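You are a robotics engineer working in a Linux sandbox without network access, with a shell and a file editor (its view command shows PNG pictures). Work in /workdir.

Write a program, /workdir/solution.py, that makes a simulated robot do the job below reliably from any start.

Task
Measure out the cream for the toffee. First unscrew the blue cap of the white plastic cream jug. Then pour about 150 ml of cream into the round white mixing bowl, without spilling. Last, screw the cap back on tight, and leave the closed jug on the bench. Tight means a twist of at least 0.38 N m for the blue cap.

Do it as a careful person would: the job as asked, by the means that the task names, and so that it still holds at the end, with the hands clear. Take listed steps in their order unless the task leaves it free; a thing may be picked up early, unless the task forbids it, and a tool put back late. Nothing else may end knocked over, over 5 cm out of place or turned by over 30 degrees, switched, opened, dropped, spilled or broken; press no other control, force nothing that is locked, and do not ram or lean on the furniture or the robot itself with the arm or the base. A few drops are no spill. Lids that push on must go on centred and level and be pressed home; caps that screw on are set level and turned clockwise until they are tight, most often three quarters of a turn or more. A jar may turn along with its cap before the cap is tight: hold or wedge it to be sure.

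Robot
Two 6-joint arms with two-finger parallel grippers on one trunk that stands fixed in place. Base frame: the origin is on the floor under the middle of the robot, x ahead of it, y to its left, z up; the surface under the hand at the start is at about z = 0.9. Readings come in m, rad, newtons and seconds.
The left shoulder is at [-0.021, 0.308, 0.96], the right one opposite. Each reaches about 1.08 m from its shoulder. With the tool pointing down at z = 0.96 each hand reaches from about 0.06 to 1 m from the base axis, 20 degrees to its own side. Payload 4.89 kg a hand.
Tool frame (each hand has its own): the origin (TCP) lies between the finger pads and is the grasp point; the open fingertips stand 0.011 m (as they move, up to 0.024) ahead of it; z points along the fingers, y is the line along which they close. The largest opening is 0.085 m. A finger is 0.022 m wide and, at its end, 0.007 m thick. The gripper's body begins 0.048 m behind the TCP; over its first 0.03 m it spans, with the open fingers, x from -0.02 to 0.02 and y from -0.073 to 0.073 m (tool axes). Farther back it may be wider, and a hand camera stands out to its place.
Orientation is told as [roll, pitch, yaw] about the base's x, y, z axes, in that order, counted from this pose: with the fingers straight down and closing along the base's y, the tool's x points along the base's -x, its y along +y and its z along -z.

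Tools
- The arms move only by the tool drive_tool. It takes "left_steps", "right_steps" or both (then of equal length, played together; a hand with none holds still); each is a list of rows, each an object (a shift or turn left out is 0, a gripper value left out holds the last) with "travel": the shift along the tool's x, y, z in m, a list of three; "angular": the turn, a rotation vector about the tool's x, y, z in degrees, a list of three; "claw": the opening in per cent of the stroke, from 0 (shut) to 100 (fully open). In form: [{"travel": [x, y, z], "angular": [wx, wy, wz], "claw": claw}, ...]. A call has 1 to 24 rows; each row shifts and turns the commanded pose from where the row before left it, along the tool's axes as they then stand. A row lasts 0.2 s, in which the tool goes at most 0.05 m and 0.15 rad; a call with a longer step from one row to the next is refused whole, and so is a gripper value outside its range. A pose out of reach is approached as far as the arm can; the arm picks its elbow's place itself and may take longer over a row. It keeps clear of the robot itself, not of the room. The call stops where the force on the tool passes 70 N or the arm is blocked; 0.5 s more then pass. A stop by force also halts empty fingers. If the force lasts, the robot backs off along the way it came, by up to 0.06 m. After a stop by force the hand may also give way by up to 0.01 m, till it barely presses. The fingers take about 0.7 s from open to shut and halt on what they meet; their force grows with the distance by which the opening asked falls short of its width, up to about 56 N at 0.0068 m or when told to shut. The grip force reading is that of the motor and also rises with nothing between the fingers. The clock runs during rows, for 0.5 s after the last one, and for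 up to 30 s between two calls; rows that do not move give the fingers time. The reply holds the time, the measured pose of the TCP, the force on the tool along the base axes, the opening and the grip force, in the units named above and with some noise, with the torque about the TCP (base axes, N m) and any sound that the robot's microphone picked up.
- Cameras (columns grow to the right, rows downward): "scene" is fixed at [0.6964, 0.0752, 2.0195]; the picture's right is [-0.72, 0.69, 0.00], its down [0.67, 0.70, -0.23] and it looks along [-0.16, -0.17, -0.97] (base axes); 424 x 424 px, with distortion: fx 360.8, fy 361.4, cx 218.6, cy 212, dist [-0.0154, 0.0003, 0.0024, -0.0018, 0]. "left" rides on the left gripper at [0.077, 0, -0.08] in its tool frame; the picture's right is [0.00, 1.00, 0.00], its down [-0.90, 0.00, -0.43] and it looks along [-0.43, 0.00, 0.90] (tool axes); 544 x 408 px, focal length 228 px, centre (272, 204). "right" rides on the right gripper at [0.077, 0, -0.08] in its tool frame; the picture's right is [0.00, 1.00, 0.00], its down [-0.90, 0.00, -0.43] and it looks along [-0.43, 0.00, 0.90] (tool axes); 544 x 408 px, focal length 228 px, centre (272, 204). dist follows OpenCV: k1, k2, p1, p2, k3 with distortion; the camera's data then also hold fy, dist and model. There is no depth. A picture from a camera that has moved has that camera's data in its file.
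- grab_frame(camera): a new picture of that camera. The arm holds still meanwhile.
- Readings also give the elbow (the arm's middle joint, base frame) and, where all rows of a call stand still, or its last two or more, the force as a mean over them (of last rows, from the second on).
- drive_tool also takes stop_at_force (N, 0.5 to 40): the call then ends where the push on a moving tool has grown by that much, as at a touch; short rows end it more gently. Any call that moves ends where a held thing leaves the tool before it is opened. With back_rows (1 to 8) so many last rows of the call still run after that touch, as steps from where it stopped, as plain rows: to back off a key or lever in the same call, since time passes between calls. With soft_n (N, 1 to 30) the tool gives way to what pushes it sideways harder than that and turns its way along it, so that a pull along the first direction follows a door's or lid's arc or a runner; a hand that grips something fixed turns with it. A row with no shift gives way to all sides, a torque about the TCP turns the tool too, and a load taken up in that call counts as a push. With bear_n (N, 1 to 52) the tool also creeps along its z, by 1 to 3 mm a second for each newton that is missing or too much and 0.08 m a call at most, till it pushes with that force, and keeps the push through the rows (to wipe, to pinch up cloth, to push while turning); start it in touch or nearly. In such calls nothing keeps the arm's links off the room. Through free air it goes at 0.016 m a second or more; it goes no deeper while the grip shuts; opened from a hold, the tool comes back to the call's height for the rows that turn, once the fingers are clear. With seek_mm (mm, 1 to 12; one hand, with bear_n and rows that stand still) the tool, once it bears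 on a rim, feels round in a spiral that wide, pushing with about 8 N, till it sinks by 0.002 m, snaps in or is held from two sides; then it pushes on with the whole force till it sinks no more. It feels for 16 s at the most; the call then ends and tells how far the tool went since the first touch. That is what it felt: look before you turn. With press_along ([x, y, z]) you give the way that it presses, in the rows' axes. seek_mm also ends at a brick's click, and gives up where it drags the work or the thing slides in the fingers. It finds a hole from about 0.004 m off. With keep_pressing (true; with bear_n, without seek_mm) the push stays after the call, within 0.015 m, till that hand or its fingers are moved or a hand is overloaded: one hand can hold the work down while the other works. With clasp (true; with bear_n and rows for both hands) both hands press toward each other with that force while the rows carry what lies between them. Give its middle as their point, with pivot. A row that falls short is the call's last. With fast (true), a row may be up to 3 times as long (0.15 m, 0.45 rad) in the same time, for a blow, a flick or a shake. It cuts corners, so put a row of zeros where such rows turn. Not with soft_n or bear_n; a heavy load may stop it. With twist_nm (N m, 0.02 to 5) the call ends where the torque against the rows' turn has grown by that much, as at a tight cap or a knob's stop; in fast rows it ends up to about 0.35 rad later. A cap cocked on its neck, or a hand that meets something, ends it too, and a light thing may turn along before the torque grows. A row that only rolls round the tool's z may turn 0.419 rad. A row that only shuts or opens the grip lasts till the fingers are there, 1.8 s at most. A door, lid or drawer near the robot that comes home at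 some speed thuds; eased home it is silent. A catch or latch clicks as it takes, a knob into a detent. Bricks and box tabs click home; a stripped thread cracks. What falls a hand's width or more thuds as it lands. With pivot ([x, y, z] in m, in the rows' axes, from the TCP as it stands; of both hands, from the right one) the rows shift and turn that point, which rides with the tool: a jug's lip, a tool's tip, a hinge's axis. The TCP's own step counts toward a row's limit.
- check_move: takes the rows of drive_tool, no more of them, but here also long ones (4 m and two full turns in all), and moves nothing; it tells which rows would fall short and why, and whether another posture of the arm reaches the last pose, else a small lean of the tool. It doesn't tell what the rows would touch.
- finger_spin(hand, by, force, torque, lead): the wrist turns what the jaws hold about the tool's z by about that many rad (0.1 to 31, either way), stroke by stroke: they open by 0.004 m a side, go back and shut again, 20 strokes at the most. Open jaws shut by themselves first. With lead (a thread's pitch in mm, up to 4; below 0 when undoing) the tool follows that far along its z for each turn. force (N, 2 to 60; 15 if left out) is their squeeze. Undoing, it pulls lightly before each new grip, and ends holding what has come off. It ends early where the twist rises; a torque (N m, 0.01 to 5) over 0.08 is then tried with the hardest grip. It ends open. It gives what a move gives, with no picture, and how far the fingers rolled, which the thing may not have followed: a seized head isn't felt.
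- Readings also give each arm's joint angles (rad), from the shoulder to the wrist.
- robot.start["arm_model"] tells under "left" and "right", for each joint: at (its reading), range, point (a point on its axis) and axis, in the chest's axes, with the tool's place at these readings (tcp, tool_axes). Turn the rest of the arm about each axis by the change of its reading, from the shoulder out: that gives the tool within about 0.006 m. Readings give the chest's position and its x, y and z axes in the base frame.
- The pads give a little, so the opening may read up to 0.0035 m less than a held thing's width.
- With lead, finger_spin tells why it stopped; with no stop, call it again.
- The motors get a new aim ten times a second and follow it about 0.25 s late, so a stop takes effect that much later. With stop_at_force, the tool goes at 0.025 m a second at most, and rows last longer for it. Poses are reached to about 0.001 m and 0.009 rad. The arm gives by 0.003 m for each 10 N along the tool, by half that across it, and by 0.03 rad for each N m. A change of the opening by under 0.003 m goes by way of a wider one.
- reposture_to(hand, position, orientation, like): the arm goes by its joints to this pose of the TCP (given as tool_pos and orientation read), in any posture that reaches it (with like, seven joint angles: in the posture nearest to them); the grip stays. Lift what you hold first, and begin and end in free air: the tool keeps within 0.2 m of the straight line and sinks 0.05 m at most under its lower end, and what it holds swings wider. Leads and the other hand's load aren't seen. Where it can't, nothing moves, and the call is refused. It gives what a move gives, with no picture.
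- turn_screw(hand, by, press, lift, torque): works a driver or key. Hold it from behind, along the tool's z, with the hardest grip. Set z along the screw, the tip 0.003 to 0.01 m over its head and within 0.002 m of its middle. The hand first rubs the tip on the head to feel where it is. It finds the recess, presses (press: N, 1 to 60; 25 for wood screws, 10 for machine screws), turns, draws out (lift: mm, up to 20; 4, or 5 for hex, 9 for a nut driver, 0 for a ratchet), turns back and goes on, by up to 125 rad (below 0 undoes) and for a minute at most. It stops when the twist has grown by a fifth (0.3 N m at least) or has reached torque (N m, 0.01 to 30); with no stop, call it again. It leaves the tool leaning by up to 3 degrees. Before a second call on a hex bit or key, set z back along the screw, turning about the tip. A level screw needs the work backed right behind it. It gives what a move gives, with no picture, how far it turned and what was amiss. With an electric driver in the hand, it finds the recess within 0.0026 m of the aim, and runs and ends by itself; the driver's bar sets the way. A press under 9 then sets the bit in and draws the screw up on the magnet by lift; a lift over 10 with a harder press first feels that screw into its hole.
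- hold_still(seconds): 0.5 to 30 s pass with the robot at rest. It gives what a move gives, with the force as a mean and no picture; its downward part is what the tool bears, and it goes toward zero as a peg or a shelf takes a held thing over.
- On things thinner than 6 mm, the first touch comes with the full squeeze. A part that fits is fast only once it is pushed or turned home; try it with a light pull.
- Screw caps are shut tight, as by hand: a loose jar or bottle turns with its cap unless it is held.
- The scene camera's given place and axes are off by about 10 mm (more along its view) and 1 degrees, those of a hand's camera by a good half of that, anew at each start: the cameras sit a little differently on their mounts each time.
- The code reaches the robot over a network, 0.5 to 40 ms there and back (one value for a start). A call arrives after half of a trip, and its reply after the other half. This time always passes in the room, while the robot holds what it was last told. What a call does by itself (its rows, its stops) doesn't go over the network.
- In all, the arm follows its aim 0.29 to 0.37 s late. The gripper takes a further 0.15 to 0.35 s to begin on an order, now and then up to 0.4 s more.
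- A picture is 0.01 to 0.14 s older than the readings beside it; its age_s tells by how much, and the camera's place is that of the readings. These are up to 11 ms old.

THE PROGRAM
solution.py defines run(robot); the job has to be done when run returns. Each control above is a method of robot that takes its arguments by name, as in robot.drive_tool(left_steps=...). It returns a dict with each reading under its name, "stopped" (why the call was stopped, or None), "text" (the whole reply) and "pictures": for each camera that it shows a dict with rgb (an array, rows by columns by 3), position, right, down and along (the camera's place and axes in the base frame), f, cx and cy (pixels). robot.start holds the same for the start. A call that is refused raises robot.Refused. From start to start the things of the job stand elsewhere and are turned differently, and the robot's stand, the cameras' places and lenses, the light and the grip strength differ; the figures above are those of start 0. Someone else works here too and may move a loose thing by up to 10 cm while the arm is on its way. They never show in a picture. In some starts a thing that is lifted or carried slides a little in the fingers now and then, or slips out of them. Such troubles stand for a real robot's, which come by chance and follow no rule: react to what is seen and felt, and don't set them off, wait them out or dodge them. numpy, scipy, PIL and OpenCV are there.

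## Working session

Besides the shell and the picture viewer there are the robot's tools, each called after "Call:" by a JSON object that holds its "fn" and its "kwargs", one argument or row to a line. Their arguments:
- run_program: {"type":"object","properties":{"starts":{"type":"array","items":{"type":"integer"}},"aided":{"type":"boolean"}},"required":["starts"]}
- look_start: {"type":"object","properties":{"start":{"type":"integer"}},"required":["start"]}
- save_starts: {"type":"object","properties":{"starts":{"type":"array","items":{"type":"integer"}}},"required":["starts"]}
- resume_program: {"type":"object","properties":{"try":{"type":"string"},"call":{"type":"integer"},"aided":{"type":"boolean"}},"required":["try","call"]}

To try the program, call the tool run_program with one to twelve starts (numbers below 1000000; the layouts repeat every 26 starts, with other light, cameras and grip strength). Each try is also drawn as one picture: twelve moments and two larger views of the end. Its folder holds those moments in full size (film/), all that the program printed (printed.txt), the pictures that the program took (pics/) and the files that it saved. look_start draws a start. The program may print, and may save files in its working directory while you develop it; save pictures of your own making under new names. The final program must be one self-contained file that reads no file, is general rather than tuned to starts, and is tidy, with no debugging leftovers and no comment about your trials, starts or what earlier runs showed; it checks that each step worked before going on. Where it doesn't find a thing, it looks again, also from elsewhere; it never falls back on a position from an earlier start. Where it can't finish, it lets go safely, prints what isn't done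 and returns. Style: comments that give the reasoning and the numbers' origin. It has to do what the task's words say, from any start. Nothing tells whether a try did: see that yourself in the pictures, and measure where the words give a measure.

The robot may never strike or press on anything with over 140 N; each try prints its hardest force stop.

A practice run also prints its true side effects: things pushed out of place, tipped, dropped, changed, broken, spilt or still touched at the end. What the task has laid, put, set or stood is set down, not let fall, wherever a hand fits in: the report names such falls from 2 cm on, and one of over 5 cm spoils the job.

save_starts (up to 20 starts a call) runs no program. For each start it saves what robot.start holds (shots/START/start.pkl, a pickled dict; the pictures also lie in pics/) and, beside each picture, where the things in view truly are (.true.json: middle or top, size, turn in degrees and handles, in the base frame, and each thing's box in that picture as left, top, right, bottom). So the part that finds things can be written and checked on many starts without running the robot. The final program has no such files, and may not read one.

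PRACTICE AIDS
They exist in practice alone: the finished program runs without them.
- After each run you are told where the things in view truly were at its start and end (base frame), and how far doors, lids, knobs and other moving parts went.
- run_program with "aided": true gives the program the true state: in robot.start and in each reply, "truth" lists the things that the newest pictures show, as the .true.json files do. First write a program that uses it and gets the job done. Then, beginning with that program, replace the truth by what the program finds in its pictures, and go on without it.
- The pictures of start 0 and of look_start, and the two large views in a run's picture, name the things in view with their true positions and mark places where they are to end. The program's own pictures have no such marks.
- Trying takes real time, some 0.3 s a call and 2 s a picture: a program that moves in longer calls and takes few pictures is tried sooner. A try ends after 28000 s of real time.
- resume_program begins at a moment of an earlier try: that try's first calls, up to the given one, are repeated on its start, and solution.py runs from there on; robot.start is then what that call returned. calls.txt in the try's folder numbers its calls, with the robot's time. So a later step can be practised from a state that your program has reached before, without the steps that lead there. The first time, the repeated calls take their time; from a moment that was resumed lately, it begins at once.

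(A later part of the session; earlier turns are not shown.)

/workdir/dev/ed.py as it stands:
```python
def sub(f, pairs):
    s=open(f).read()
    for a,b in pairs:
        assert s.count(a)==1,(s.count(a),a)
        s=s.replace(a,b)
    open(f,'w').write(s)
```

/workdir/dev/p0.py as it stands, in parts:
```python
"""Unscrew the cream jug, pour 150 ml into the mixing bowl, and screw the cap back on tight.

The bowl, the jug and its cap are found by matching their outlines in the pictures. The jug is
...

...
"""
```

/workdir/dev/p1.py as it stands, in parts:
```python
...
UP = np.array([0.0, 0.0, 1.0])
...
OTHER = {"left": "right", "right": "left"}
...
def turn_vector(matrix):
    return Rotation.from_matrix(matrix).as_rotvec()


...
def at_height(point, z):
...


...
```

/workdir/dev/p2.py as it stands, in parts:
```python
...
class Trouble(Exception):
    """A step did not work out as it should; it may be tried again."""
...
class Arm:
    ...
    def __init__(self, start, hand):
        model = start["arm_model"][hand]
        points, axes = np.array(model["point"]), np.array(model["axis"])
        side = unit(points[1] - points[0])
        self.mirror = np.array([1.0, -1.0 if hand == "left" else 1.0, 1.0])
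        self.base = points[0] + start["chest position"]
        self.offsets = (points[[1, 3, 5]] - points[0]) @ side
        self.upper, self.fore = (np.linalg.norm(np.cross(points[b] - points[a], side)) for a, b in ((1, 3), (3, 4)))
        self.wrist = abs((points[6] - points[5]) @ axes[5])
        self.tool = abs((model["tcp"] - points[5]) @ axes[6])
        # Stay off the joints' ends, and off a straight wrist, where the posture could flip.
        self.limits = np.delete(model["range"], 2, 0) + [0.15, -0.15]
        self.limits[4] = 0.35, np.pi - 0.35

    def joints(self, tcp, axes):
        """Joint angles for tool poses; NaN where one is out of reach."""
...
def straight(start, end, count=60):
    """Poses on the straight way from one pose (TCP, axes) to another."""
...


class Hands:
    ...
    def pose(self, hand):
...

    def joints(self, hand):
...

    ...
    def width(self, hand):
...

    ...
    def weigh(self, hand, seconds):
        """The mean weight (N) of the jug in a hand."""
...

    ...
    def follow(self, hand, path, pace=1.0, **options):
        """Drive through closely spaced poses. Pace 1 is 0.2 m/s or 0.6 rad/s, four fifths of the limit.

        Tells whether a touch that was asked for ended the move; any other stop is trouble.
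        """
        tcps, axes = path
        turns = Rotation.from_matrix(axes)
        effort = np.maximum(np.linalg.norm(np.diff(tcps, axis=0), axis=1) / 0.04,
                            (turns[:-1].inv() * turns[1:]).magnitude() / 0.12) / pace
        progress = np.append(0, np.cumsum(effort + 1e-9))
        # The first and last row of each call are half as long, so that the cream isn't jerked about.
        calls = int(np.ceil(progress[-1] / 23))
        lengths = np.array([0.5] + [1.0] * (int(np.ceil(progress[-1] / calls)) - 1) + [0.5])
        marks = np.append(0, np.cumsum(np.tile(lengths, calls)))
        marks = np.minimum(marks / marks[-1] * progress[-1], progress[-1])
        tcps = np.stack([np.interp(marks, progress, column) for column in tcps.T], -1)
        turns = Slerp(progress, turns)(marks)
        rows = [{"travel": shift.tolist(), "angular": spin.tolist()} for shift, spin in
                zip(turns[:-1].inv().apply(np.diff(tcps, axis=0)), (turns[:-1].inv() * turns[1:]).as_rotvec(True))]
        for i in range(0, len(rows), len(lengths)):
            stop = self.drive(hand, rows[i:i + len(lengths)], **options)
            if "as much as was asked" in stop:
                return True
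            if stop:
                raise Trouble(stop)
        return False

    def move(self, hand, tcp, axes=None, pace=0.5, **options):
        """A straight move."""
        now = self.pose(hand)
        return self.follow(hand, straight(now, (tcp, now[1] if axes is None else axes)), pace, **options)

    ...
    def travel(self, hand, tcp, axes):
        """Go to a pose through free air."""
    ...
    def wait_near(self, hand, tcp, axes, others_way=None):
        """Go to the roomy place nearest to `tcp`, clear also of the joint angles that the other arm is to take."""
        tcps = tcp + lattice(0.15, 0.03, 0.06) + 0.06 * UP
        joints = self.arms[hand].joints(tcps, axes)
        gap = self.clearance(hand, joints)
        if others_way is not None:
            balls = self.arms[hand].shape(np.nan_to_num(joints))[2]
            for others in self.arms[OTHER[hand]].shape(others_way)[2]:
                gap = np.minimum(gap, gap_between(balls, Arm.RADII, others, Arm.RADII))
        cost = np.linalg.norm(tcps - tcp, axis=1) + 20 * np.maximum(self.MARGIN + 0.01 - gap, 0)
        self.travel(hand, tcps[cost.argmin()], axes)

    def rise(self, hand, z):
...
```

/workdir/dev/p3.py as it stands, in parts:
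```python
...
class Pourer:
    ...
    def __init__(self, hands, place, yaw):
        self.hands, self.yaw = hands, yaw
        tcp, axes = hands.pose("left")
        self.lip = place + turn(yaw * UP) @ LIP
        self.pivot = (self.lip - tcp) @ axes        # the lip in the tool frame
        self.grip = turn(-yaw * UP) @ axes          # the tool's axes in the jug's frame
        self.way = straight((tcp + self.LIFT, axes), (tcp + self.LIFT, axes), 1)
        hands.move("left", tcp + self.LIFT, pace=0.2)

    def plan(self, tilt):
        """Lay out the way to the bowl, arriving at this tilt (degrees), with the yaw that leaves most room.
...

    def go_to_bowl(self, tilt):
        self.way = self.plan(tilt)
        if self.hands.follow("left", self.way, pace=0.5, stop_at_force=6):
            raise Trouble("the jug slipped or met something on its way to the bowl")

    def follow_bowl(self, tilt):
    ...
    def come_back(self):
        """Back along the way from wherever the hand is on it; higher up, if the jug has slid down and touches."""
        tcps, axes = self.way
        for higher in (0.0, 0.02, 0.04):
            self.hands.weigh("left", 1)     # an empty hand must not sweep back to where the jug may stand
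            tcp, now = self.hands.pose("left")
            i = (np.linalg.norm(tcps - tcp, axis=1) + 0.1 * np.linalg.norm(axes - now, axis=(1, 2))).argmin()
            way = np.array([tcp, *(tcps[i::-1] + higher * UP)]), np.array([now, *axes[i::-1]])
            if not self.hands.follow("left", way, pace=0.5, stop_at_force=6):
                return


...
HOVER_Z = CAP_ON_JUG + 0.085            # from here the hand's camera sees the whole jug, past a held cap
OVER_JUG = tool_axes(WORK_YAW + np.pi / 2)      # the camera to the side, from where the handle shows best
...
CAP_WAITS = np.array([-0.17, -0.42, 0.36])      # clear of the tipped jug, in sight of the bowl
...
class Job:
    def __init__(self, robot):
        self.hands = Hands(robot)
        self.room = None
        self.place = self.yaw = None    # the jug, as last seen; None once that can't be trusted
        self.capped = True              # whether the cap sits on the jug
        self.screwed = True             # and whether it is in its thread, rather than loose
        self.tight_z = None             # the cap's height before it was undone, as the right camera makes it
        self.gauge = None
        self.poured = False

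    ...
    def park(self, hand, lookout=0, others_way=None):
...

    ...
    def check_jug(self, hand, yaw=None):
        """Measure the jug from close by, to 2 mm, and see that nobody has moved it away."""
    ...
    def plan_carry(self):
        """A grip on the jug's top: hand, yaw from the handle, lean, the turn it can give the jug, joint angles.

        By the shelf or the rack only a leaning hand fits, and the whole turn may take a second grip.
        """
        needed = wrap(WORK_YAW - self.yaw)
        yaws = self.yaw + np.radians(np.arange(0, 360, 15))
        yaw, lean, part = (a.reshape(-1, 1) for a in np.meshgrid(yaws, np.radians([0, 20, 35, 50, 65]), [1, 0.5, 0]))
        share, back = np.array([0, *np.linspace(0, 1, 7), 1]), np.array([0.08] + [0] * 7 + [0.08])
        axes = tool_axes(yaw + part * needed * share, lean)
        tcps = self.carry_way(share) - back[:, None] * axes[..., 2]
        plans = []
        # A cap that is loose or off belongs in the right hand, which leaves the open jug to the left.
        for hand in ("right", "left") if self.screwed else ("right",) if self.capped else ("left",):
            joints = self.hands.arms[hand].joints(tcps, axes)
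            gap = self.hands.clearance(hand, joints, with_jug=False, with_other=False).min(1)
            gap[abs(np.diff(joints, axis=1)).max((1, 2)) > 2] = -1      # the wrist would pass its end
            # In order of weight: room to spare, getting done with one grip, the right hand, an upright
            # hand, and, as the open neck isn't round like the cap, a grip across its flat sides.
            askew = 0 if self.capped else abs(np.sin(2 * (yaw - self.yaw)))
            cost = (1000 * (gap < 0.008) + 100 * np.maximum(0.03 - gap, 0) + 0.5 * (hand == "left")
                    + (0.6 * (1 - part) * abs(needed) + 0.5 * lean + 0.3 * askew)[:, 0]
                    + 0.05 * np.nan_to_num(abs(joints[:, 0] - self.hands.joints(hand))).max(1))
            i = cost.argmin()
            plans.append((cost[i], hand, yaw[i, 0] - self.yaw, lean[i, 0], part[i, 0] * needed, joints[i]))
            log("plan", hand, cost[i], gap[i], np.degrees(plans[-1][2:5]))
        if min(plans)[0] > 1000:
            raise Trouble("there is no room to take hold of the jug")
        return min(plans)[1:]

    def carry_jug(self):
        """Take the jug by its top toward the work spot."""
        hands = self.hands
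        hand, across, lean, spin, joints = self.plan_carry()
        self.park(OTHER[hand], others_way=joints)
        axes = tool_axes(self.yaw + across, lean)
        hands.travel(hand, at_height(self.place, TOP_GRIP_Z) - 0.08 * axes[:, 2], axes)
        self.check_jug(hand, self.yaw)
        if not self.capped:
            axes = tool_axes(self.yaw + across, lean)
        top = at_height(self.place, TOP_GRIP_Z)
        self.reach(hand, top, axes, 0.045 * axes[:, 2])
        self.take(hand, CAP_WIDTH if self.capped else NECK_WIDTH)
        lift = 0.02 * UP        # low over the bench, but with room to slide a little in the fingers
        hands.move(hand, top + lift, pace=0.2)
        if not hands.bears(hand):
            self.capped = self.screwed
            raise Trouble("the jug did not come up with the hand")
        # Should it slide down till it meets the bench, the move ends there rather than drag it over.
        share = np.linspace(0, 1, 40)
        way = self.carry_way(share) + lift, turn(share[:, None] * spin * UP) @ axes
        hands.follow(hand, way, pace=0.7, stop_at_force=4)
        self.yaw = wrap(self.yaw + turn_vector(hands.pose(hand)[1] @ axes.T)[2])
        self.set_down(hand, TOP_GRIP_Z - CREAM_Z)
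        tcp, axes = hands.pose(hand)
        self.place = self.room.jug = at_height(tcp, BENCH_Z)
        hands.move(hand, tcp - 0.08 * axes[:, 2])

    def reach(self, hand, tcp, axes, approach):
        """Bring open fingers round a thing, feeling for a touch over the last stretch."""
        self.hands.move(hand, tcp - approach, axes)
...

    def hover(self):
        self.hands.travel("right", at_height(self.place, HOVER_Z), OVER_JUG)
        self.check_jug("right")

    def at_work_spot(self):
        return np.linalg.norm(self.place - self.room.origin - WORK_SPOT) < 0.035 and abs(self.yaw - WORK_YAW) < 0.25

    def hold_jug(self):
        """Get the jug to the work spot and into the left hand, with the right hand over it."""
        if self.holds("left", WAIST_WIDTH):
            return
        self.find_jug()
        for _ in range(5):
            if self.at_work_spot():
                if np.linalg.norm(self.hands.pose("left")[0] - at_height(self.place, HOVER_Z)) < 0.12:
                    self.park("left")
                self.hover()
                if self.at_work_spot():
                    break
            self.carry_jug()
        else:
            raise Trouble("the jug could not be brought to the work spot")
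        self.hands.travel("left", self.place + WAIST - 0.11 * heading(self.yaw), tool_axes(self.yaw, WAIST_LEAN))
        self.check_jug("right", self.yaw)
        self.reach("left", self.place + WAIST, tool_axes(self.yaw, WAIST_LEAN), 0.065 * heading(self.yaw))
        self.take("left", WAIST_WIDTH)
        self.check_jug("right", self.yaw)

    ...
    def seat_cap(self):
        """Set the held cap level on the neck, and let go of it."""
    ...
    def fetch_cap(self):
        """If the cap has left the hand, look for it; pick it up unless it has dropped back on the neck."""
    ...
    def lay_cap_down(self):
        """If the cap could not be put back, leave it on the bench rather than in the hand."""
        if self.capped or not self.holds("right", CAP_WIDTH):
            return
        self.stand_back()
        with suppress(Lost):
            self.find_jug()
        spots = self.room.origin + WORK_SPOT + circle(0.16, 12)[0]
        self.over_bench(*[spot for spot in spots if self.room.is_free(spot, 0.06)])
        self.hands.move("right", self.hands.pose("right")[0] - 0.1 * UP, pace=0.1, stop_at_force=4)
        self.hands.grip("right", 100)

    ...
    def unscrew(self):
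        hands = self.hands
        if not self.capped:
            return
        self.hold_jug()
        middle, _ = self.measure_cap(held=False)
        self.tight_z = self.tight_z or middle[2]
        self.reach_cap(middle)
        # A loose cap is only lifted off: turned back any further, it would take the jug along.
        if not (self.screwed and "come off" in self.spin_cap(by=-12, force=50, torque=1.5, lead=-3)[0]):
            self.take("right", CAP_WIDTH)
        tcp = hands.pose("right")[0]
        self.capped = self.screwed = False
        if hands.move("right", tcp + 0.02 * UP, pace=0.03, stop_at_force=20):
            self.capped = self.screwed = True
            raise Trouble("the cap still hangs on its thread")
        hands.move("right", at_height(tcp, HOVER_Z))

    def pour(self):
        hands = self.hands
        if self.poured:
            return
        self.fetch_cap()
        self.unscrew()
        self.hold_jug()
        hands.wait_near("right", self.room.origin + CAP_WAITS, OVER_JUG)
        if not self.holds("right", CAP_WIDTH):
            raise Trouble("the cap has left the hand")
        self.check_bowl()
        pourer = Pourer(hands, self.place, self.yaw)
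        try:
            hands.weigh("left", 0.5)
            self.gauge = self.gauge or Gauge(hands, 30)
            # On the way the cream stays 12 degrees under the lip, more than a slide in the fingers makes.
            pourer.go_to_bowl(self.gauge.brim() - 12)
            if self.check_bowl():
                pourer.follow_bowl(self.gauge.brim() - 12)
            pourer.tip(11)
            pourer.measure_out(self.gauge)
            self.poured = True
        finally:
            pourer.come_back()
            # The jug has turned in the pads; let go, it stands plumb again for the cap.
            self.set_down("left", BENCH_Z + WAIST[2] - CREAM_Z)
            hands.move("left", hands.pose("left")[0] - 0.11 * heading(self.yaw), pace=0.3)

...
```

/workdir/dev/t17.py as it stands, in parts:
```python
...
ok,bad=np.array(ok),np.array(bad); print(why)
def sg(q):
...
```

View /workdir/dev/m.png

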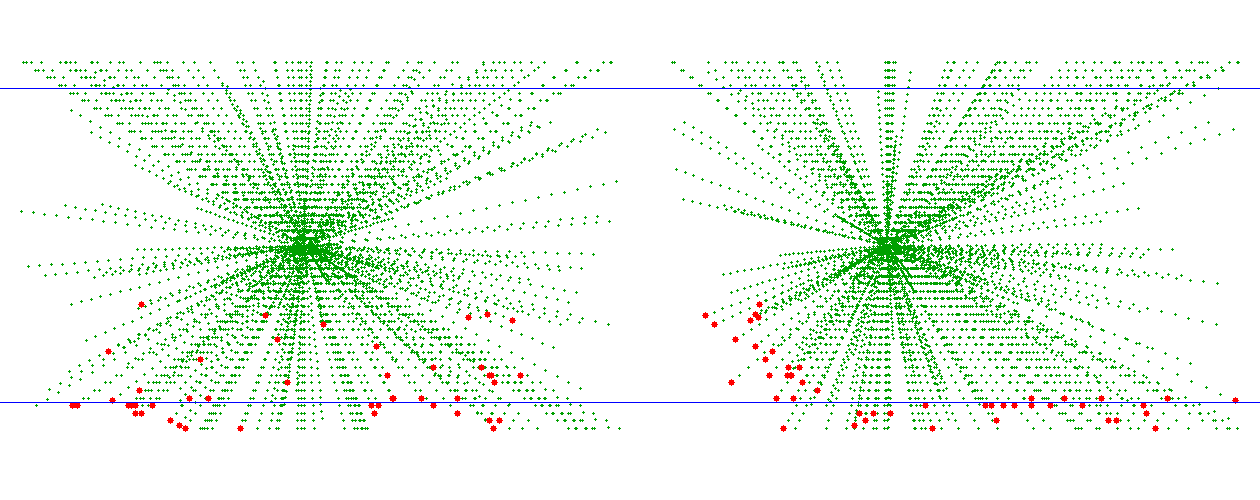

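```bash
cd /workdir/dev; cat >> t17.py <<'E'
b=bad[bad[:,4]<2.55]; print(np.sort(sg(b))); print(np.sort(bad[sg(bad)>0.03][:,4])[:6])
E
python3 t17.py | tail -2; python3 - <<'E'
from ed import sub
sub('p2.py',[
('''        # Stay off the joints' ends, and off a straight wrist, where the posture could flip.
''','''        # Stay off the joints' ends and off a straight wrist, where the posture could flip. Swung by more
        # than 2.55 rad, the camera comes too near the wrist, and the robot holds back.
'''),
('self.limits[4] = 0.35, np.pi - 0.35','self.limits[4] = 0.35, 2.5'),
('''ended the move; any other stop is trouble.
''','''ended the move; to end short otherwise is trouble.
'''),
('''                raise Trouble(stop)
        return False
''','''                raise Trouble(stop)
        # The arm's own error and its give under the jug make less than half of this.
        tcp, now = self.pose(hand)
        if np.linalg.norm(tcp - tcps[-1]) > 0.015 or np.linalg.norm(turn_vector(now.T @ axes[-1])) > 0.1:
            raise Trouble(f"the {hand} hand fell short of {np.round(tcps[-1], 3)}")
        return False
'''),
('''        self.travel(hand, tcps[cost.argmin()], axes)
''','''        cost[np.linalg.norm(tcps - self.pose(hand)[0], axis=1) < 0.01] -= 0.1       # don't stir for a small gain
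        self.travel(hand, tcps[cost.argmin()], axes)
'''),
])
sub('p3.py',[
('''        self.way = straight((tcp + self.LIFT''','''        self.width = hands.width("left")
        self.way = straight((tcp + self.LIFT'''),
('''    def go_to_bowl(self, tilt):
        self.way = self.plan(tilt)
        if self.hands.follow("left", self.way, pace=0.5, stop_at_force=6):
            raise Trouble("the jug slipped or met something on its way to the bowl")
''','''    def go_along(self, tcps, axes, higher=0.0):
        """Follow a way on from wherever the hand is on it. Tells whether it got to the end without a jolt."""
        self.hands.weigh("left", 1)         # an empty hand must not sweep on to where the jug may stand
        tcp, now = self.hands.pose("left")
        i = (np.linalg.norm(tcps - tcp, axis=1) + 0.1 * np.linalg.norm(axes - now, axis=(1, 2))).argmin()
        way = np.array([tcp, *(tcps[i:] + higher * UP)]), np.array([now, *axes[i:]])
        return not self.hands.follow("left", way, pace=0.5, stop_at_force=6)

    def go_to_bowl(self, tilt):
        self.way = self.plan(tilt)
        for _ in range(4):
            arrived = self.go_along(*self.way)
            # A small slide does no harm. The waist tapers, so that one of 0.014 m shows as 0.002 m in the opening.
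            if abs(self.hands.width("left") - self.width) > 0.002:
                break
            if arrived:
                return
        raise Trouble("the jug slipped or met something on its way to the bowl")
'''),
('''        """Back along the way from wherever the hand is on it; higher up, if the jug has slid down and touches."""
        tcps, axes = self.way
        for higher in (0.0, 0.02, 0.04):
            self.hands.weigh("left", 1)     # an empty hand must not sweep back to where the jug may stand
            tcp, now = self.hands.pose("left")
            i = (np.linalg.norm(tcps - tcp, axis=1) + 0.1 * np.linalg.norm(axes - now, axis=(1, 2))).argmin()
            way = np.array([tcp, *(tcps[i::-1] + higher * UP)]), np.array([now, *axes[i::-1]])
            if not self.hands.follow("left", way, pace=0.5, stop_at_force=6):
                return
''','''        """Back along the way; higher up, if jolt after jolt tells that the jug has slid down and touches."""
        tcps, axes = self.way
        for higher in (0.0, 0.0, 0.015, 0.03, 0.045):
            if self.go_along(tcps[::-1], axes[::-1], higher):
                return
'''),
('''        self.gauge = None
''','''        self.vain_grips = []            # hand and joint angles of grips on its top that came to nothing
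        self.gauge = None
'''),
('''            i = cost.argmin()
''','''            for other_hand, vain in self.vain_grips:
                cost += (other_hand == hand) * (abs(joints[:, 1] - vain).max(1) < 0.3)
            i = cost.argmin()
'''),
('''        self.park(OTHER[hand], others_way=joints)
''','''        self.vain_grips.append((hand, joints[1]))
        self.park(OTHER[hand], others_way=joints)
'''),
('''        hands.move(hand, tcp - 0.08 * axes[:, 2])

''','''        hands.move(hand, tcp - 0.08 * axes[:, 2])
        self.vain_grips.clear()

'''),
('''    def hold_jug(self):
        """Get the jug to the work spot and into the left hand, with the right hand over it."""
''','''    def hold_jug(self, for_cap=True):
        """Get the jug to the work spot and into the left hand; for work on the cap, with the right hand over it."""
'''),
('''                self.hover()
                if self.at_work_spot():
''','''                if for_cap:
                    self.hands.travel("right", at_height(self.place, HOVER_Z), OVER_JUG)
                else:
                    self.park("right")
                self.check_jug("right")
                if self.at_work_spot():
'''),
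('''    def hover(self):
        self.hands.travel("right", at_height(self.place, HOVER_Z), OVER_JUG)
        self.check_jug("right")

''',''),
('''        self.hover()
        # A cocked''','''        hands.travel("right", at_height(self.place, HOVER_Z), OVER_JUG)
        self.check_jug("right")
        # A cocked'''),
('''        hands.move("right", at_height(tcp, HOVER_Z))
''','''        hands.move("right", at_height(tcp, HOVER_Z))
        hands.wait_near("right", self.room.origin + CAP_WAITS, OVER_JUG)
'''),
('''        self.hold_jug()
        hands.wait_near("right", self.room.origin + CAP_WAITS, OVER_JUG)
        if not self.holds''','''        self.hold_jug(for_cap=False)
        if not self.holds'''),
('''        self.fetch_cap()
        self.hold_jug()
        if not self.capped:
            self.seat_cap()
''','''        if self.seatings == 3:      # so the cap lies badly in the fingers: take it anew
            self.seatings = 0
            self.lay_cap_down()
        self.fetch_cap()
        self.hold_jug()
        if not self.capped:
            self.seatings += 1
            self.seat_cap()
            self.seatings = 0
'''),
('''        self.gauge = None
''','''        self.seatings = 0               # goes in a row at setting the cap on the neck
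        self.gauge = None
'''),
('''"""If the cap could not be put back, leave it on the bench rather than in the hand."""''','''"""If the right hand holds the cap, put it on the bench."""'''),
])
E
cat t_plan.py | cut -c1-200 | head -50; (time python3 t_plan.py true) 2>&1 | tail -32 | cut -c1-150
```

```text
[-0.0547 -0.0448 -0.0392 -0.0115 -0.0066 -0.0066 -0.0028 -0.0025 -0.0021 -0.      0.0004  0.0023  0.0057  0.0067  0.0081  0.0095  0.0141  0.0156  0.0245]
[2.5868 2.5868 2.5868 2.5868 2.6039 2.6376]
"""Kinematic dry run with true places: checks the planners."""
import sys; sys.path.insert(0,'/workdir/dev')
from util import *
exec(open('dev/p1.py').read()+open('dev/p2.py').read()+open('dev/p3.py').read())
L=[]
def log(*a): L.append(a)
class Rb:
    class Refused(Exception): pass
def mk(s,place=None,yaw=None):
    d,T=shot(s); r=Rb(); r.start=dict(d); J=Job(r); H=J.hands; H.mins=[]; H.rows=0
    def follow(hand,path,pace=1.0,**o):
        q=H.arms[hand].joints(*path)
        g=H.clearance(hand,q,with_jug=False); H.mins.append((round(float(g[3:].min()),3),hand[0],sys._getframe(1).f_code.co_name,sys._getframe(2).f_code.co_name,sys._getframe(2).f_lineno))
        assert not np.isnan(q).any()
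        if abs(np.diff(q,axis=0)).max()>1: H.mins.append((-9,'jump'))
        touch=sys._getframe(2).f_code.co_name=='set_down' and 'stop_at_force' in o
        i=15 if touch else -1
        H.reading[hand+'_tool_pos']=path[0][i]; H.reading[hand+'_orientation']=Rotation.from_matrix(path[1][i]@TOOL_DOWN).as_euler('xyz'); H.reading[hand+'_joint angles']=np.insert(q[i],2,0)
        return touch
    H.follow=follow; H.bears=lambda h:True; H.grip=lambda h,p:0; H.weigh=lambda h,t:10; H.reading['left_wrist_torque']=H.reading['right_wrist_torque']=[0,0,0]
    J.holds=lambda h,w:sys._getframe(1).f_code.co_name=="take"
    J.check_jug=lambda *a:None
    J.room=H.room=Room(T['bowl'])
    J.place=T['neck'] if place is None else J.room.origin+place; J.yaw=wrap(T['yaw']) if yaw is None else yaw; J.room.jug=J.place
    return J,H
if __name__=='__main__':
  rnd=np.random.default_rng(int(sys.argv[2]) if len(sys.argv)>2 else 0)
  for s in range(26):
    L.clear(); t0=time.time()
    if sys.argv[1]=='true': J,H=mk(s)
    elif sys.argv[1]=='rand': J,H=mk(s,np.array([rnd.uniform(-.26,.19),rnd.uniform(-.54,-.17),0]),rnd.uniform(-3.14,3.14))
    else: J,H=mk(s,np.array([rnd.uniform(-.26,.12),rnd.uniform(-.42,-.17),0]),rnd.uniform(-3.14,3.14)); J.capped=J.screwed=False
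    p0=(J.place-J.room.origin)[:2].round(2),round(np.degrees(J.yaw))
    try:
        J.park('left'); J.hold_jug(); H.wait_near("right", J.room.origin + CAP_WAITS, OVER_JUG); L.append(("w",H.pose("right")[0]-J.room.origin)); J.hover(); J.stand_back()
        if sys.argv[1]=='true':
            for a in (("right", 0), ("right", 1), ("right", 2), ("left", 1), ("left", 0)): J.park(*a)
        res='ok'
    except Trouble as t: res='TROUBLE '+str(t)
    print(s,*p0,res,[(l[1][0],round(l[2],1),l[4].round().astype(int).tolist()) for l in L if l[0]=='plan'].__repr__().replace('np.float64',''),sorted(H.mins)[:2],[l[1].round(2) for l in L if l[0]=='w'
Traceback (most recent call last):
  File "/workdir/dev/t_plan.py", line 4, in <module>
    exec(open('dev/p1.py').read()+open('dev/p2.py').read()+open('dev/p3.py').read())
         ~~~~^^^^^^^^^^^^^
FileNotFoundError: [Errno 2] No such file or directory: 'dev/p1.py'

real	0m0.225s
user	0m0.273s
sys	0m0.036s
```

```bash
cd /workdir; ls; ls dev; cat dev/t_plan.py; cat dev/final.sh dev/mk.sh dev/pl.sh
```

```text
dev
pics
runs
shots
solution.py
start0
cam.py
creep.py
creep2.py
dbg.py
e1.py
e2.py
e3.py
e4.py
e5.py
e6.py
e7.py
e8.py
e9.py
ed.py
final.sh
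final_v1.py
kin.py
lib0.py
m.png
m2.png
mk.sh
mont.py
p0.py
p1.py
p2.py
p3.py
pl.sh
rep.py
sc0.png
sc1.png
sc2.png
summ.py
t1.py
t10.py
t11.py
t12.py
t13.py
t14.py
t15.py
t16.py
t17.py
t2.py
t3.py
t4.py
t5.py
t6.py
t7.py
t8.py
t9.py
t_bowl.py
t_flow.py
t_noise.py
t_plan.py
t_pour.py
t_pour2.py
t_pour3.py
t_pour4.py
t_pour5.py
t_scene.py
util.py
x0.py
x1.py
x2.py
x3.py
x4.py
x5.py
"""Kinematic dry run with true places: checks the planners."""
import sys; sys.path.insert(0,'/workdir/dev')
from util import *
exec(open('dev/p1.py').read()+open('dev/p2.py').read()+open('dev/p3.py').read())
L=[]
def log(*a): L.append(a)
class Rb:
    class Refused(Exception): pass
def mk(s,place=None,yaw=None):
    d,T=shot(s); r=Rb(); r.start=dict(d); J=Job(r); H=J.hands; H.mins=[]; H.rows=0
    def follow(hand,path,pace=1.0,**o):
        q=H.arms[hand].joints(*path)
        g=H.clearance(hand,q,with_jug=False); H.mins.append((round(float(g[3:].min()),3),hand[0],sys._getframe(1).f_code.co_name,sys._getframe(2).f_code.co_name,sys._getframe(2).f_lineno))
        assert not np.isnan(q).any()
        if abs(np.diff(q,axis=0)).max()>1: H.mins.append((-9,'jump'))
        touch=sys._getframe(2).f_code.co_name=='set_down' and 'stop_at_force' in o
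        i=15 if touch else -1
        H.reading[hand+'_tool_pos']=path[0][i]; H.reading[hand+'_orientation']=Rotation.from_matrix(path[1][i]@TOOL_DOWN).as_euler('xyz'); H.reading[hand+'_joint angles']=np.insert(q[i],2,0)
        return touch
    H.follow=follow; H.bears=lambda h:True; H.grip=lambda h,p:0; H.weigh=lambda h,t:10; H.reading['left_wrist_torque']=H.reading['right_wrist_torque']=[0,0,0]
    J.holds=lambda h,w:sys._getframe(1).f_code.co_name=="take"
    J.check_jug=lambda *a:None
    J.room=H.room=Room(T['bowl'])
    J.place=T['neck'] if place is None else J.room.origin+place; J.yaw=wrap(T['yaw']) if yaw is None else yaw; J.room.jug=J.place
    return J,H
if __name__=='__main__':
  rnd=np.random.default_rng(int(sys.argv[2]) if len(sys.argv)>2 else 0)
  for s in range(26):
    L.clear(); t0=time.time()
    if sys.argv[1]=='true': J,H=mk(s)
    elif sys.argv[1]=='rand': J,H=mk(s,np.array([rnd.uniform(-.26,.19),rnd.uniform(-.54,-.17),0]),rnd.uniform(-3.14,3.14))
    else: J,H=mk(s,np.array([rnd.uniform(-.26,.12),rnd.uniform(-.42,-.17),0]),rnd.uniform(-3.14,3.14)); J.capped=J.screwed=False
    p0=(J.place-J.room.origin)[:2].round(2),round(np.degrees(J.yaw))
    try:
        J.park('left'); J.hold_jug(); H.wait_near("right", J.room.origin + CAP_WAITS, OVER_JUG); L.append(("w",H.pose("right")[0]-J.room.origin)); J.hover(); J.stand_back()
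        if sys.argv[1]=='true':
            for a in (("right", 0), ("right", 1), ("right", 2), ("left", 1), ("left", 0)): J.park(*a)
        res='ok'
    except Trouble as t: res='TROUBLE '+str(t)
    print(s,*p0,res,[(l[1][0],round(l[2],1),l[4].round().astype(int).tolist()) for l in L if l[0]=='plan'].__repr__().replace('np.float64',''),sorted(H.mins)[:2],[l[1].round(2) for l in L if l[0]=='w'],'%.1fs'%(time.time()-t0),flush=True)
cd /workdir/dev
{ cat p0.py p1.py p2.py; grep -v '^ *log(' p3.py; } > ../solution.py
python3 -m py_compile ../solution.py && rm -rf ../__pycache__
awk 'length>120{print FILENAME": "FNR": "length}' ../solution.py; grep -n "log(" ../solution.py; wc -l ../solution.py
cd /workdir; cat dev/p1.py dev/p2.py dev/p3.py dev/dbg.py > solution.py; python3 -c "import ast;ast.parse(open('solution.py').read())"
sed 's/np.float64//g; s/array//g; s/: the force on the tool changed by as much as was asked.*/ TOUCH/' /workdir/runs/$1/printed.txt | grep -v "weigh 2 " | cut -c1-170 | awk '/ true /{k=$3 $4; v=$0; sub(/^\[[0-9]+\]/,"",v); if(last[k]==v) next; last[k]=v} {print}'
```

```bash
cd /workdir; cat dev/p0.py dev/p2.py
```

```text
"""Unscrew the cream jug, pour 150 ml into the mixing bowl, and screw the cap back on tight.

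The bowl, the jug and its cap are found by matching their outlines in the pictures. The jug is
first stood where both arms can work on it. There the left hand holds it by its waist while the
right hand undoes the cap and keeps it. The left hand pours, measuring by the weight that leaves
its wrist, and stands the jug down again; the right hand sets the cap on and turns it tight.

Each step checks its outcome and raises Trouble if that is amiss. The hands then stand back, the
things are looked for afresh, and the step is taken up again from the state that they are in.
"""



# ---------------------------------------------------------------- the arms and the room

class Trouble(Exception):
    """A step did not work out as it should; it may be tried again."""


class Lost(Trouble):
    """A thing did not show from any of the places to look from."""


def tool_axes(yaw, lean=0.0):
    """The tool with its fingers closing level, leaning from straight down so as to point along `yaw`."""
    return turn(np.multiply.outer(yaw, UP)) @ turn(np.multiply.outer(lean, [0, -1, 0])) @ TOOL_DOWN


def dot(a, b):
    return (a * b).sum(-1)


class Arm:
    """One arm in the posture it starts in (elbow up), with its links as chains of balls."""

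    # Balls along the upper arm, elbow, forearm and three wrist links: how many, and their radius.
    LINKS = ((7, 0.055), (3, 0.06), (9, 0.042), (4, 0.045), (3, 0.045), (5, 0.043))
    # Balls in the tool frame (x, y, z, radius): the camera, the box opposite it, knuckles, open fingers.
    HAND = np.array([(0.08, 0, -0.092, 0.03), (-0.05, 0, -0.1, 0.032)] + [
        (0, s * y, z, r) for s in (-1, 1) for y, z, r in
        ((0.02, -0.066, 0.024), (0.052, -0.062, 0.024), (0.054, -0.032, 0.016), (0.047, -0.015, 0.012),
         (0.046, 0.002, 0.012))])
    RADII = np.concatenate([np.full(count, radius) for count, radius in LINKS] + [HAND[:, 3]])
    NEAR_LINKS, WRIST_ON, GRIPPER = np.s_[:17], np.s_[19:], np.s_[29:]

    def __init__(self, start, hand):
        model = start["arm_model"][hand]
        points, axes = np.array(model["point"]), np.array(model["axis"])
        side = unit(points[1] - points[0])
        self.mirror = np.array([1.0, -1.0 if hand == "left" else 1.0, 1.0])
        self.base = points[0] + start["chest position"]
        self.offsets = (points[[1, 3, 5]] - points[0]) @ side
        self.upper, self.fore = (np.linalg.norm(np.cross(points[b] - points[a], side)) for a, b in ((1, 3), (3, 4)))
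        self.wrist = abs((points[6] - points[5]) @ axes[5])
        self.tool = abs((model["tcp"] - points[5]) @ axes[6])
        # Stay off the joints' ends and off a straight wrist, where the posture could flip. Swung by more
        # than 2.55 rad, the camera comes too near the wrist, and the robot holds back.
        self.limits = np.delete(model["range"], 2, 0) + [0.15, -0.15]
        self.limits[4] = 0.35, 2.5

    def joints(self, tcp, axes):
        """Joint angles for tool poses; NaN where one is out of reach."""
        x, z = axes[..., 0] * self.mirror, axes[..., 2] * self.mirror
        centre = (tcp - self.base) * self.mirror - self.tool * z
        with np.errstate(invalid="ignore"):
            pan = (np.arctan2(centre[..., 1], centre[..., 0])
                   - np.arcsin(self.offsets[2] / np.hypot(centre[..., 0], centre[..., 1])))
            out, side = heading(pan), heading(pan + np.pi / 2)
            droop = np.arctan2(-dot(z, out), -z[..., 2])
            link = np.cos(droop)[..., None] * out - np.sin(droop)[..., None] * UP
            far, high = dot(centre - self.wrist * link, out), dot(centre - self.wrist * link, UP)
            elbow = np.arccos((far ** 2 + high ** 2 - self.upper ** 2 - self.fore ** 2) / (2 * self.upper * self.fore))
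        lift = np.arctan2(far, high) - np.arctan2(self.fore * np.sin(elbow), self.upper + self.fore * np.cos(elbow))
        roll = np.arctan2(dot(np.cross(x, link), z), -dot(link, x))
        return np.stack([pan, lift, elbow, lift + elbow - droop, np.arccos(np.clip(dot(z, side), -1, 1)), roll], -1)

    def shape(self, joints):
        """The TCP, the tool's axes and the balls' middles at these joint angles."""
        pan, lift, elbow, bend, swing, roll = np.moveaxis(joints[..., None], -2, 0)
        out, side = heading(pan[..., 0]), heading(pan[..., 0] + np.pi / 2)
        droop = lift + elbow - bend
        link = np.cos(droop) * out - np.sin(droop) * UP
        z = np.cos(swing) * side - np.sin(swing) * (np.sin(droop) * out + np.cos(droop) * UP)
        x = -np.cos(roll) * link - np.sin(roll) * np.cross(z, link)
        at_elbow = self.upper * (np.sin(lift) * out + np.cos(lift) * UP)
        at_wrist = at_elbow + self.fore * (np.sin(lift + elbow) * out + np.cos(lift + elbow) * UP)
        a, b, c = (offset * side for offset in self.offsets)
        centre = at_wrist + c + self.wrist * link
        ends = ((a, at_elbow + a), (at_elbow + b + 0.02 * side, at_elbow + a + 0.01 * side),
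                (at_elbow + b, at_wrist + b), (at_wrist + b - 0.015 * side, at_wrist + c),
                (at_wrist + c - 0.015 * link, centre), (centre - 0.015 * z, centre + (self.tool - 0.1) * z))
        links = np.concatenate([np.linspace(*pair, count, axis=-2) for pair, (count, _) in zip(ends, self.LINKS)], -2)
        tcp = self.base + (centre + self.tool * z) * self.mirror
        x, z = x * self.mirror, z * self.mirror
        axes = np.stack([x, np.cross(z, x), z], -1)
        hand = tcp[..., None, :] + self.HAND[:, :3] @ np.swapaxes(axes, -1, -2)
        return tcp, axes, np.concatenate([self.base + links * self.mirror, hand], -2)


class Room:
    """The kitchen's furniture, laid out from where the bowl is first seen on its scale."""

    # Boxes as (x from, x to, y from, y to, z from, z to): x and y from the middle of the scale's
    # platform, z from the bench top. They were measured in the camera pictures, to about 0.01 m.
    FURNITURE = np.array([
        (-0.30, 9, -9, 9, -9, 0),                       # bench
        (-0.37, 9, -9, -0.63, -9, 9),                   # tray rack
        (0.115, 9, -9, 9, 0.395, 9),                    # shelves, with all that is on them
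        (0.12, 0.16, -0.57, -0.53, 0, 9),               # their post
        (0.26, 9, -9, 9, 0, 9),                         # socket and back rail
        (-0.175, 0.1, -0.105, 0.105, 0, SCALE_HEIGHT),  # scale
        (-0.21, 9, 0.16, 9, 0, 0.08)])                  # hob
    PAN_TOP, PAN_RADIUS = (0.02, 0.32, 0.215), 0.17     # with its handles
    TRUNK = np.array([(-0.06, 0.17, -0.55, 0.55, 0, 0.8), (-0.06, 0.03, -0.03, 0.03, 0, 9)])    # beam, mast

    def __init__(self, bowl):
        self.origin = at_height(bowl, BENCH_Z)
        self.bowl = bowl
        self.jug = None                 # the jug's place while it stands free, else None

    def distance(self, points, with_jug=True):
        boxes = np.vstack([self.FURNITURE + np.repeat(self.origin, 2), self.TRUNK])
        beyond = np.maximum(boxes[:, 0::2] - points[..., None, :], points[..., None, :] - boxes[:, 1::2])
        nearest = (np.linalg.norm(np.maximum(beyond, 0), axis=-1) + np.minimum(beyond.max(-1), 0)).min(-1)
        drums = [(self.origin + self.PAN_TOP, self.PAN_RADIUS), (self.bowl, BOWL_RADIUS + 0.006)]   # with its spout
        if with_jug and self.jug is not None:
            drums += [(self.jug + 0.222 * UP, 0.077), (self.jug + 0.252 * UP, CAP_RADIUS)]      # handle, cap
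        for top, radius in drums:
            beyond = np.stack([np.linalg.norm((points - top)[..., :2], axis=-1) - radius, (points - top)[..., 2]])
            nearest = np.minimum(nearest, np.linalg.norm(np.maximum(beyond, 0), axis=0) + np.minimum(beyond.max(0), 0))
        return nearest

    def on_bench(self, point):
        x, y, _ = point - self.origin
        return -0.33 < x < 0.26 and -0.63 < y < 0.3

    def is_free(self, point, radius):
        """Whether a place on the bench has this much free room round it."""
        return self.on_bench(point) and self.distance(at_height(point, BENCH_Z + 0.07), with_jug=False) > radius


def gap_between(balls, radii, others, other_radii):
    squares = (dot(balls, balls)[..., None] + dot(others, others)[..., None, :]
               - 2 * balls @ np.swapaxes(others, -1, -2))
    return (np.sqrt(abs(squares)) - radii[:, None] - other_radii).min((-1, -2))


def straight(start, end, count=60):
    """Poses on the straight way from one pose (TCP, axes) to another."""
    share = np.linspace(0, 1, count)[:, None]
    return start[0] + share * (end[0] - start[0]), turn(share * turn_vector(end[1] @ start[1].T)) @ start[1]


class Hands:
    """The robot's controls in the base frame, with moves that keep off the room."""

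    MARGIN = 0.04       # from the room and the other arm; the room is known to about 0.015

    def __init__(self, robot):
        self.robot, self.reading = robot, robot.start
        self.arms = {hand: Arm(robot.start, hand) for hand in OTHER}
        self.room = None
        self.camera_error = {camera: np.zeros(3) for camera in ("scene", "left", "right")}

    def call(self, control, **arguments):
        try:
            self.reading = getattr(self.robot, control)(**arguments)
        except self.robot.Refused as refusal:
            raise Trouble(f"{control} was refused: {refusal}") from refusal
        return self.reading["stopped"] or ""

    def drive(self, hand, rows, **options):
        return self.call("drive_tool", **{hand + "_steps": rows}, **options)

    def pose(self, hand):
        spin = Rotation.from_euler("xyz", self.reading[hand + "_orientation"]).as_matrix()
        return np.array(self.reading[hand + "_tool_pos"]), spin @ TOOL_DOWN

    def joints(self, hand):
        return np.delete(self.reading[hand + "_joint angles"], 2)

    def balls(self, hand):
        return self.arms[hand].shape(self.joints(hand))[2]

    def width(self, hand):
        return self.reading[hand + "_grip_width"]

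    def grip(self, hand, percent):
        self.drive(hand, [{"claw": percent}])
        return self.width(hand)

    def bears(self, hand):
        """Whether the jug, of 9 to 10 N, hangs in a hand. A single reading is good to about 1 N."""
        return self.reading[hand + "_contact_force"][2] < -4 and self.width(hand) > 0.02

    def weigh(self, hand, seconds):
        """The mean weight (N) of the jug in a hand."""
        self.call("hold_still", seconds=seconds)
        if not self.bears(hand):
            raise Trouble(f"the jug no longer hangs in the {hand} hand")
        return -self.reading[hand + "_mean force"][2]

    def picture(self, camera):
        return self.robot.grab_frame(camera=camera)["pictures"][camera]

    def view(self, camera):
        view = View(self.picture(camera))
        view.eye += self.camera_error[camera] @ view.axes
        for hand in OTHER:
            view.hide(self.balls(hand), Arm.RADII + (0.01 if camera == "scene" else 0))
        return view

    def clearance(self, hand, joints, with_jug=True, with_other=True):
        """The arm's least distance from anything at these joint angles; -1 where it can't take them."""
        arm = self.arms[hand]
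        within = ((joints > arm.limits[:, 0]) & (joints < arm.limits[:, 1])).all(-1)
        return np.where(within, self.gap(hand, np.nan_to_num(joints), with_jug, with_other), -1.0)

    def gap(self, hand, joints, with_jug=True, with_other=True):
        balls, radii = self.arms[hand].shape(joints)[2], Arm.RADII
        gaps = [(self.room.distance(balls, with_jug) - radii).min(-1),
                gap_between(balls[..., Arm.GRIPPER, :], radii[Arm.GRIPPER],
                            balls[..., Arm.NEAR_LINKS, :], radii[Arm.NEAR_LINKS])]
        if with_other:
            gaps.append(gap_between(balls, radii, self.balls(OTHER[hand]), radii))
        return np.min(gaps, 0)

    def room_at(self, hand, tcp, axes, **options):
        return self.clearance(hand, self.arms[hand].joints(tcp, axes), **options)

    def follow(self, hand, path, pace=1.0, **options):
        """Drive through closely spaced poses. Pace 1 is 0.2 m/s or 0.6 rad/s, four fifths of the limit.

        Tells whether a touch that was asked for ended the move; to end short otherwise is trouble.
        """
        tcps, axes = path
        turns = Rotation.from_matrix(axes)
        effort = np.maximum(np.linalg.norm(np.diff(tcps, axis=0), axis=1) / 0.04,
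                            (turns[:-1].inv() * turns[1:]).magnitude() / 0.12) / pace
        progress = np.append(0, np.cumsum(effort + 1e-9))
        # The first and last row of each call are half as long, so that the cream isn't jerked about.
        calls = int(np.ceil(progress[-1] / 23))
        lengths = np.array([0.5] + [1.0] * (int(np.ceil(progress[-1] / calls)) - 1) + [0.5])
        marks = np.append(0, np.cumsum(np.tile(lengths, calls)))
        marks = np.minimum(marks / marks[-1] * progress[-1], progress[-1])
        tcps = np.stack([np.interp(marks, progress, column) for column in tcps.T], -1)
        turns = Slerp(progress, turns)(marks)
        rows = [{"travel": shift.tolist(), "angular": spin.tolist()} for shift, spin in
                zip(turns[:-1].inv().apply(np.diff(tcps, axis=0)), (turns[:-1].inv() * turns[1:]).as_rotvec(True))]
        for i in range(0, len(rows), len(lengths)):
            stop = self.drive(hand, rows[i:i + len(lengths)], **options)
            if "as much as was asked" in stop:
                return True
            if stop:
                raise Trouble(stop)
        # The arm's own error and its give under the jug make less than half of this.
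        tcp, now = self.pose(hand)
        if np.linalg.norm(tcp - tcps[-1]) > 0.015 or np.linalg.norm(turn_vector(now.T @ axes[-1])) > 0.1:
            raise Trouble(f"the {hand} hand fell short of {np.round(tcps[-1], 3)}")
        return False

    def move(self, hand, tcp, axes=None, pace=0.5, **options):
        """A straight move."""
        now = self.pose(hand)
        return self.follow(hand, straight(now, (tcp, now[1] if axes is None else axes)), pace, **options)

    def settle(self, hand, tcp, axes):
        """A straight move that ends within 1 mm: a long one alone misses by up to 3 mm."""
        for _ in range(3):
            now = self.pose(hand)
            if np.linalg.norm(now[0] - tcp) < 0.001 and np.linalg.norm(turn_vector(axes @ now[1].T)) < 0.012:
                break
            self.move(hand, tcp, axes)

    def route(self, hand, tcp, axes):
        """Poses along a free way to a pose, or None: the joints' direct way, bent at two points as needed."""
        arm, start = self.arms[hand], self.joints(hand)
        goal = arm.joints(tcp, axes)
        if self.clearance(hand, goal) < 0:
            return None
        share = np.linspace(0, 1, 37)
        direct = start + share[:, None] * (goal - start)
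        bumps = np.stack([np.interp(share, [0, 1 / 3, 2 / 3, 1], row) for row in np.eye(4)[1:3]], -1)
        # Where an end of the way is nearer to something than the margin, the way need only draw off from there.
        first, last = self.gap(hand, direct[[0, -1]]) - 0.003
        wanted = np.minimum(self.MARGIN, np.minimum(first + 0.15 * share, last + 0.15 * (1 - share)))
        low, high = np.minimum(arm.limits[:, 0], start), np.maximum(arm.limits[:, 1], start)
        random = np.random.default_rng(0)
        bends = np.zeros((1, 2, 6))
        for spread in (0.1, 0.2, 0.4, 0.4, 0.2, 0.2, 0.1, 0.1, 0.05, 0):
            ways = np.clip(direct + bumps @ bends, low, high)
            gaps = self.gap(hand, ways)
            lack = np.maximum(wanted - gaps, 0)
            best = np.argmin(100 * (lack.max(1) + lack.mean(1)) + np.linalg.norm(bends, axis=(1, 2)))
            if lack[best].max() < 0.003:
                break
            bends = bends[best] + spread * random.normal(size=(80, 2, 6)) * np.linspace(0, 1, 80)[:, None, None]
        return None if (gaps[best] < np.minimum(wanted - 0.004, 0.015)).any() else arm.shape(ways[best])[:2]

    def travel(self, hand, tcp, axes):
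        """Go to a pose through free air."""
        if abs(self.arms[hand].joints(tcp, axes) - self.joints(hand)).max() < 0.02:
            return
        way = self.route(hand, tcp, axes)
        if way is None:
            raise Trouble(f"no free way for the {hand} arm to {np.round(tcp, 3)}")
        self.follow(hand, way)

    def wait_near(self, hand, tcp, axes, others_way=None):
        """Go to the roomy place nearest to `tcp`, clear also of the joint angles that the other arm is to take."""
        tcps = tcp + lattice(0.15, 0.03, 0.06) + 0.06 * UP
        joints = self.arms[hand].joints(tcps, axes)
        gap = self.clearance(hand, joints)
        if others_way is not None:
            balls = self.arms[hand].shape(np.nan_to_num(joints))[2]
            for others in self.arms[OTHER[hand]].shape(others_way)[2]:
                gap = np.minimum(gap, gap_between(balls, Arm.RADII, others, Arm.RADII))
        cost = np.linalg.norm(tcps - tcp, axis=1) + 20 * np.maximum(self.MARGIN + 0.01 - gap, 0)
        cost[np.linalg.norm(tcps - self.pose(hand)[0], axis=1) < 0.01] -= 0.1       # don't stir for a small gain
        self.travel(hand, tcps[cost.argmin()], axes)

    def rise(self, hand, z):
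        """Take a hand straight up, or up and back where a shelf is over it, till all of it is above z."""
        tcp, axes = self.pose(hand)
        short = z - (self.balls(hand)[:, 2] - Arm.RADII)[Arm.WRIST_ON].min()
        if short > 0:
            ends = [tcp + short * UP - [back, 0, 0] for back in (0, 0.04, 0.08, 0.14, 0.2)]
            rooms = [self.room_at(hand, *straight((tcp, axes), (end, axes), 8), with_jug=False)[1:].min()
                     for end in ends]
            self.move(hand, ends[np.argmax(np.minimum(rooms, 0.02))])
```

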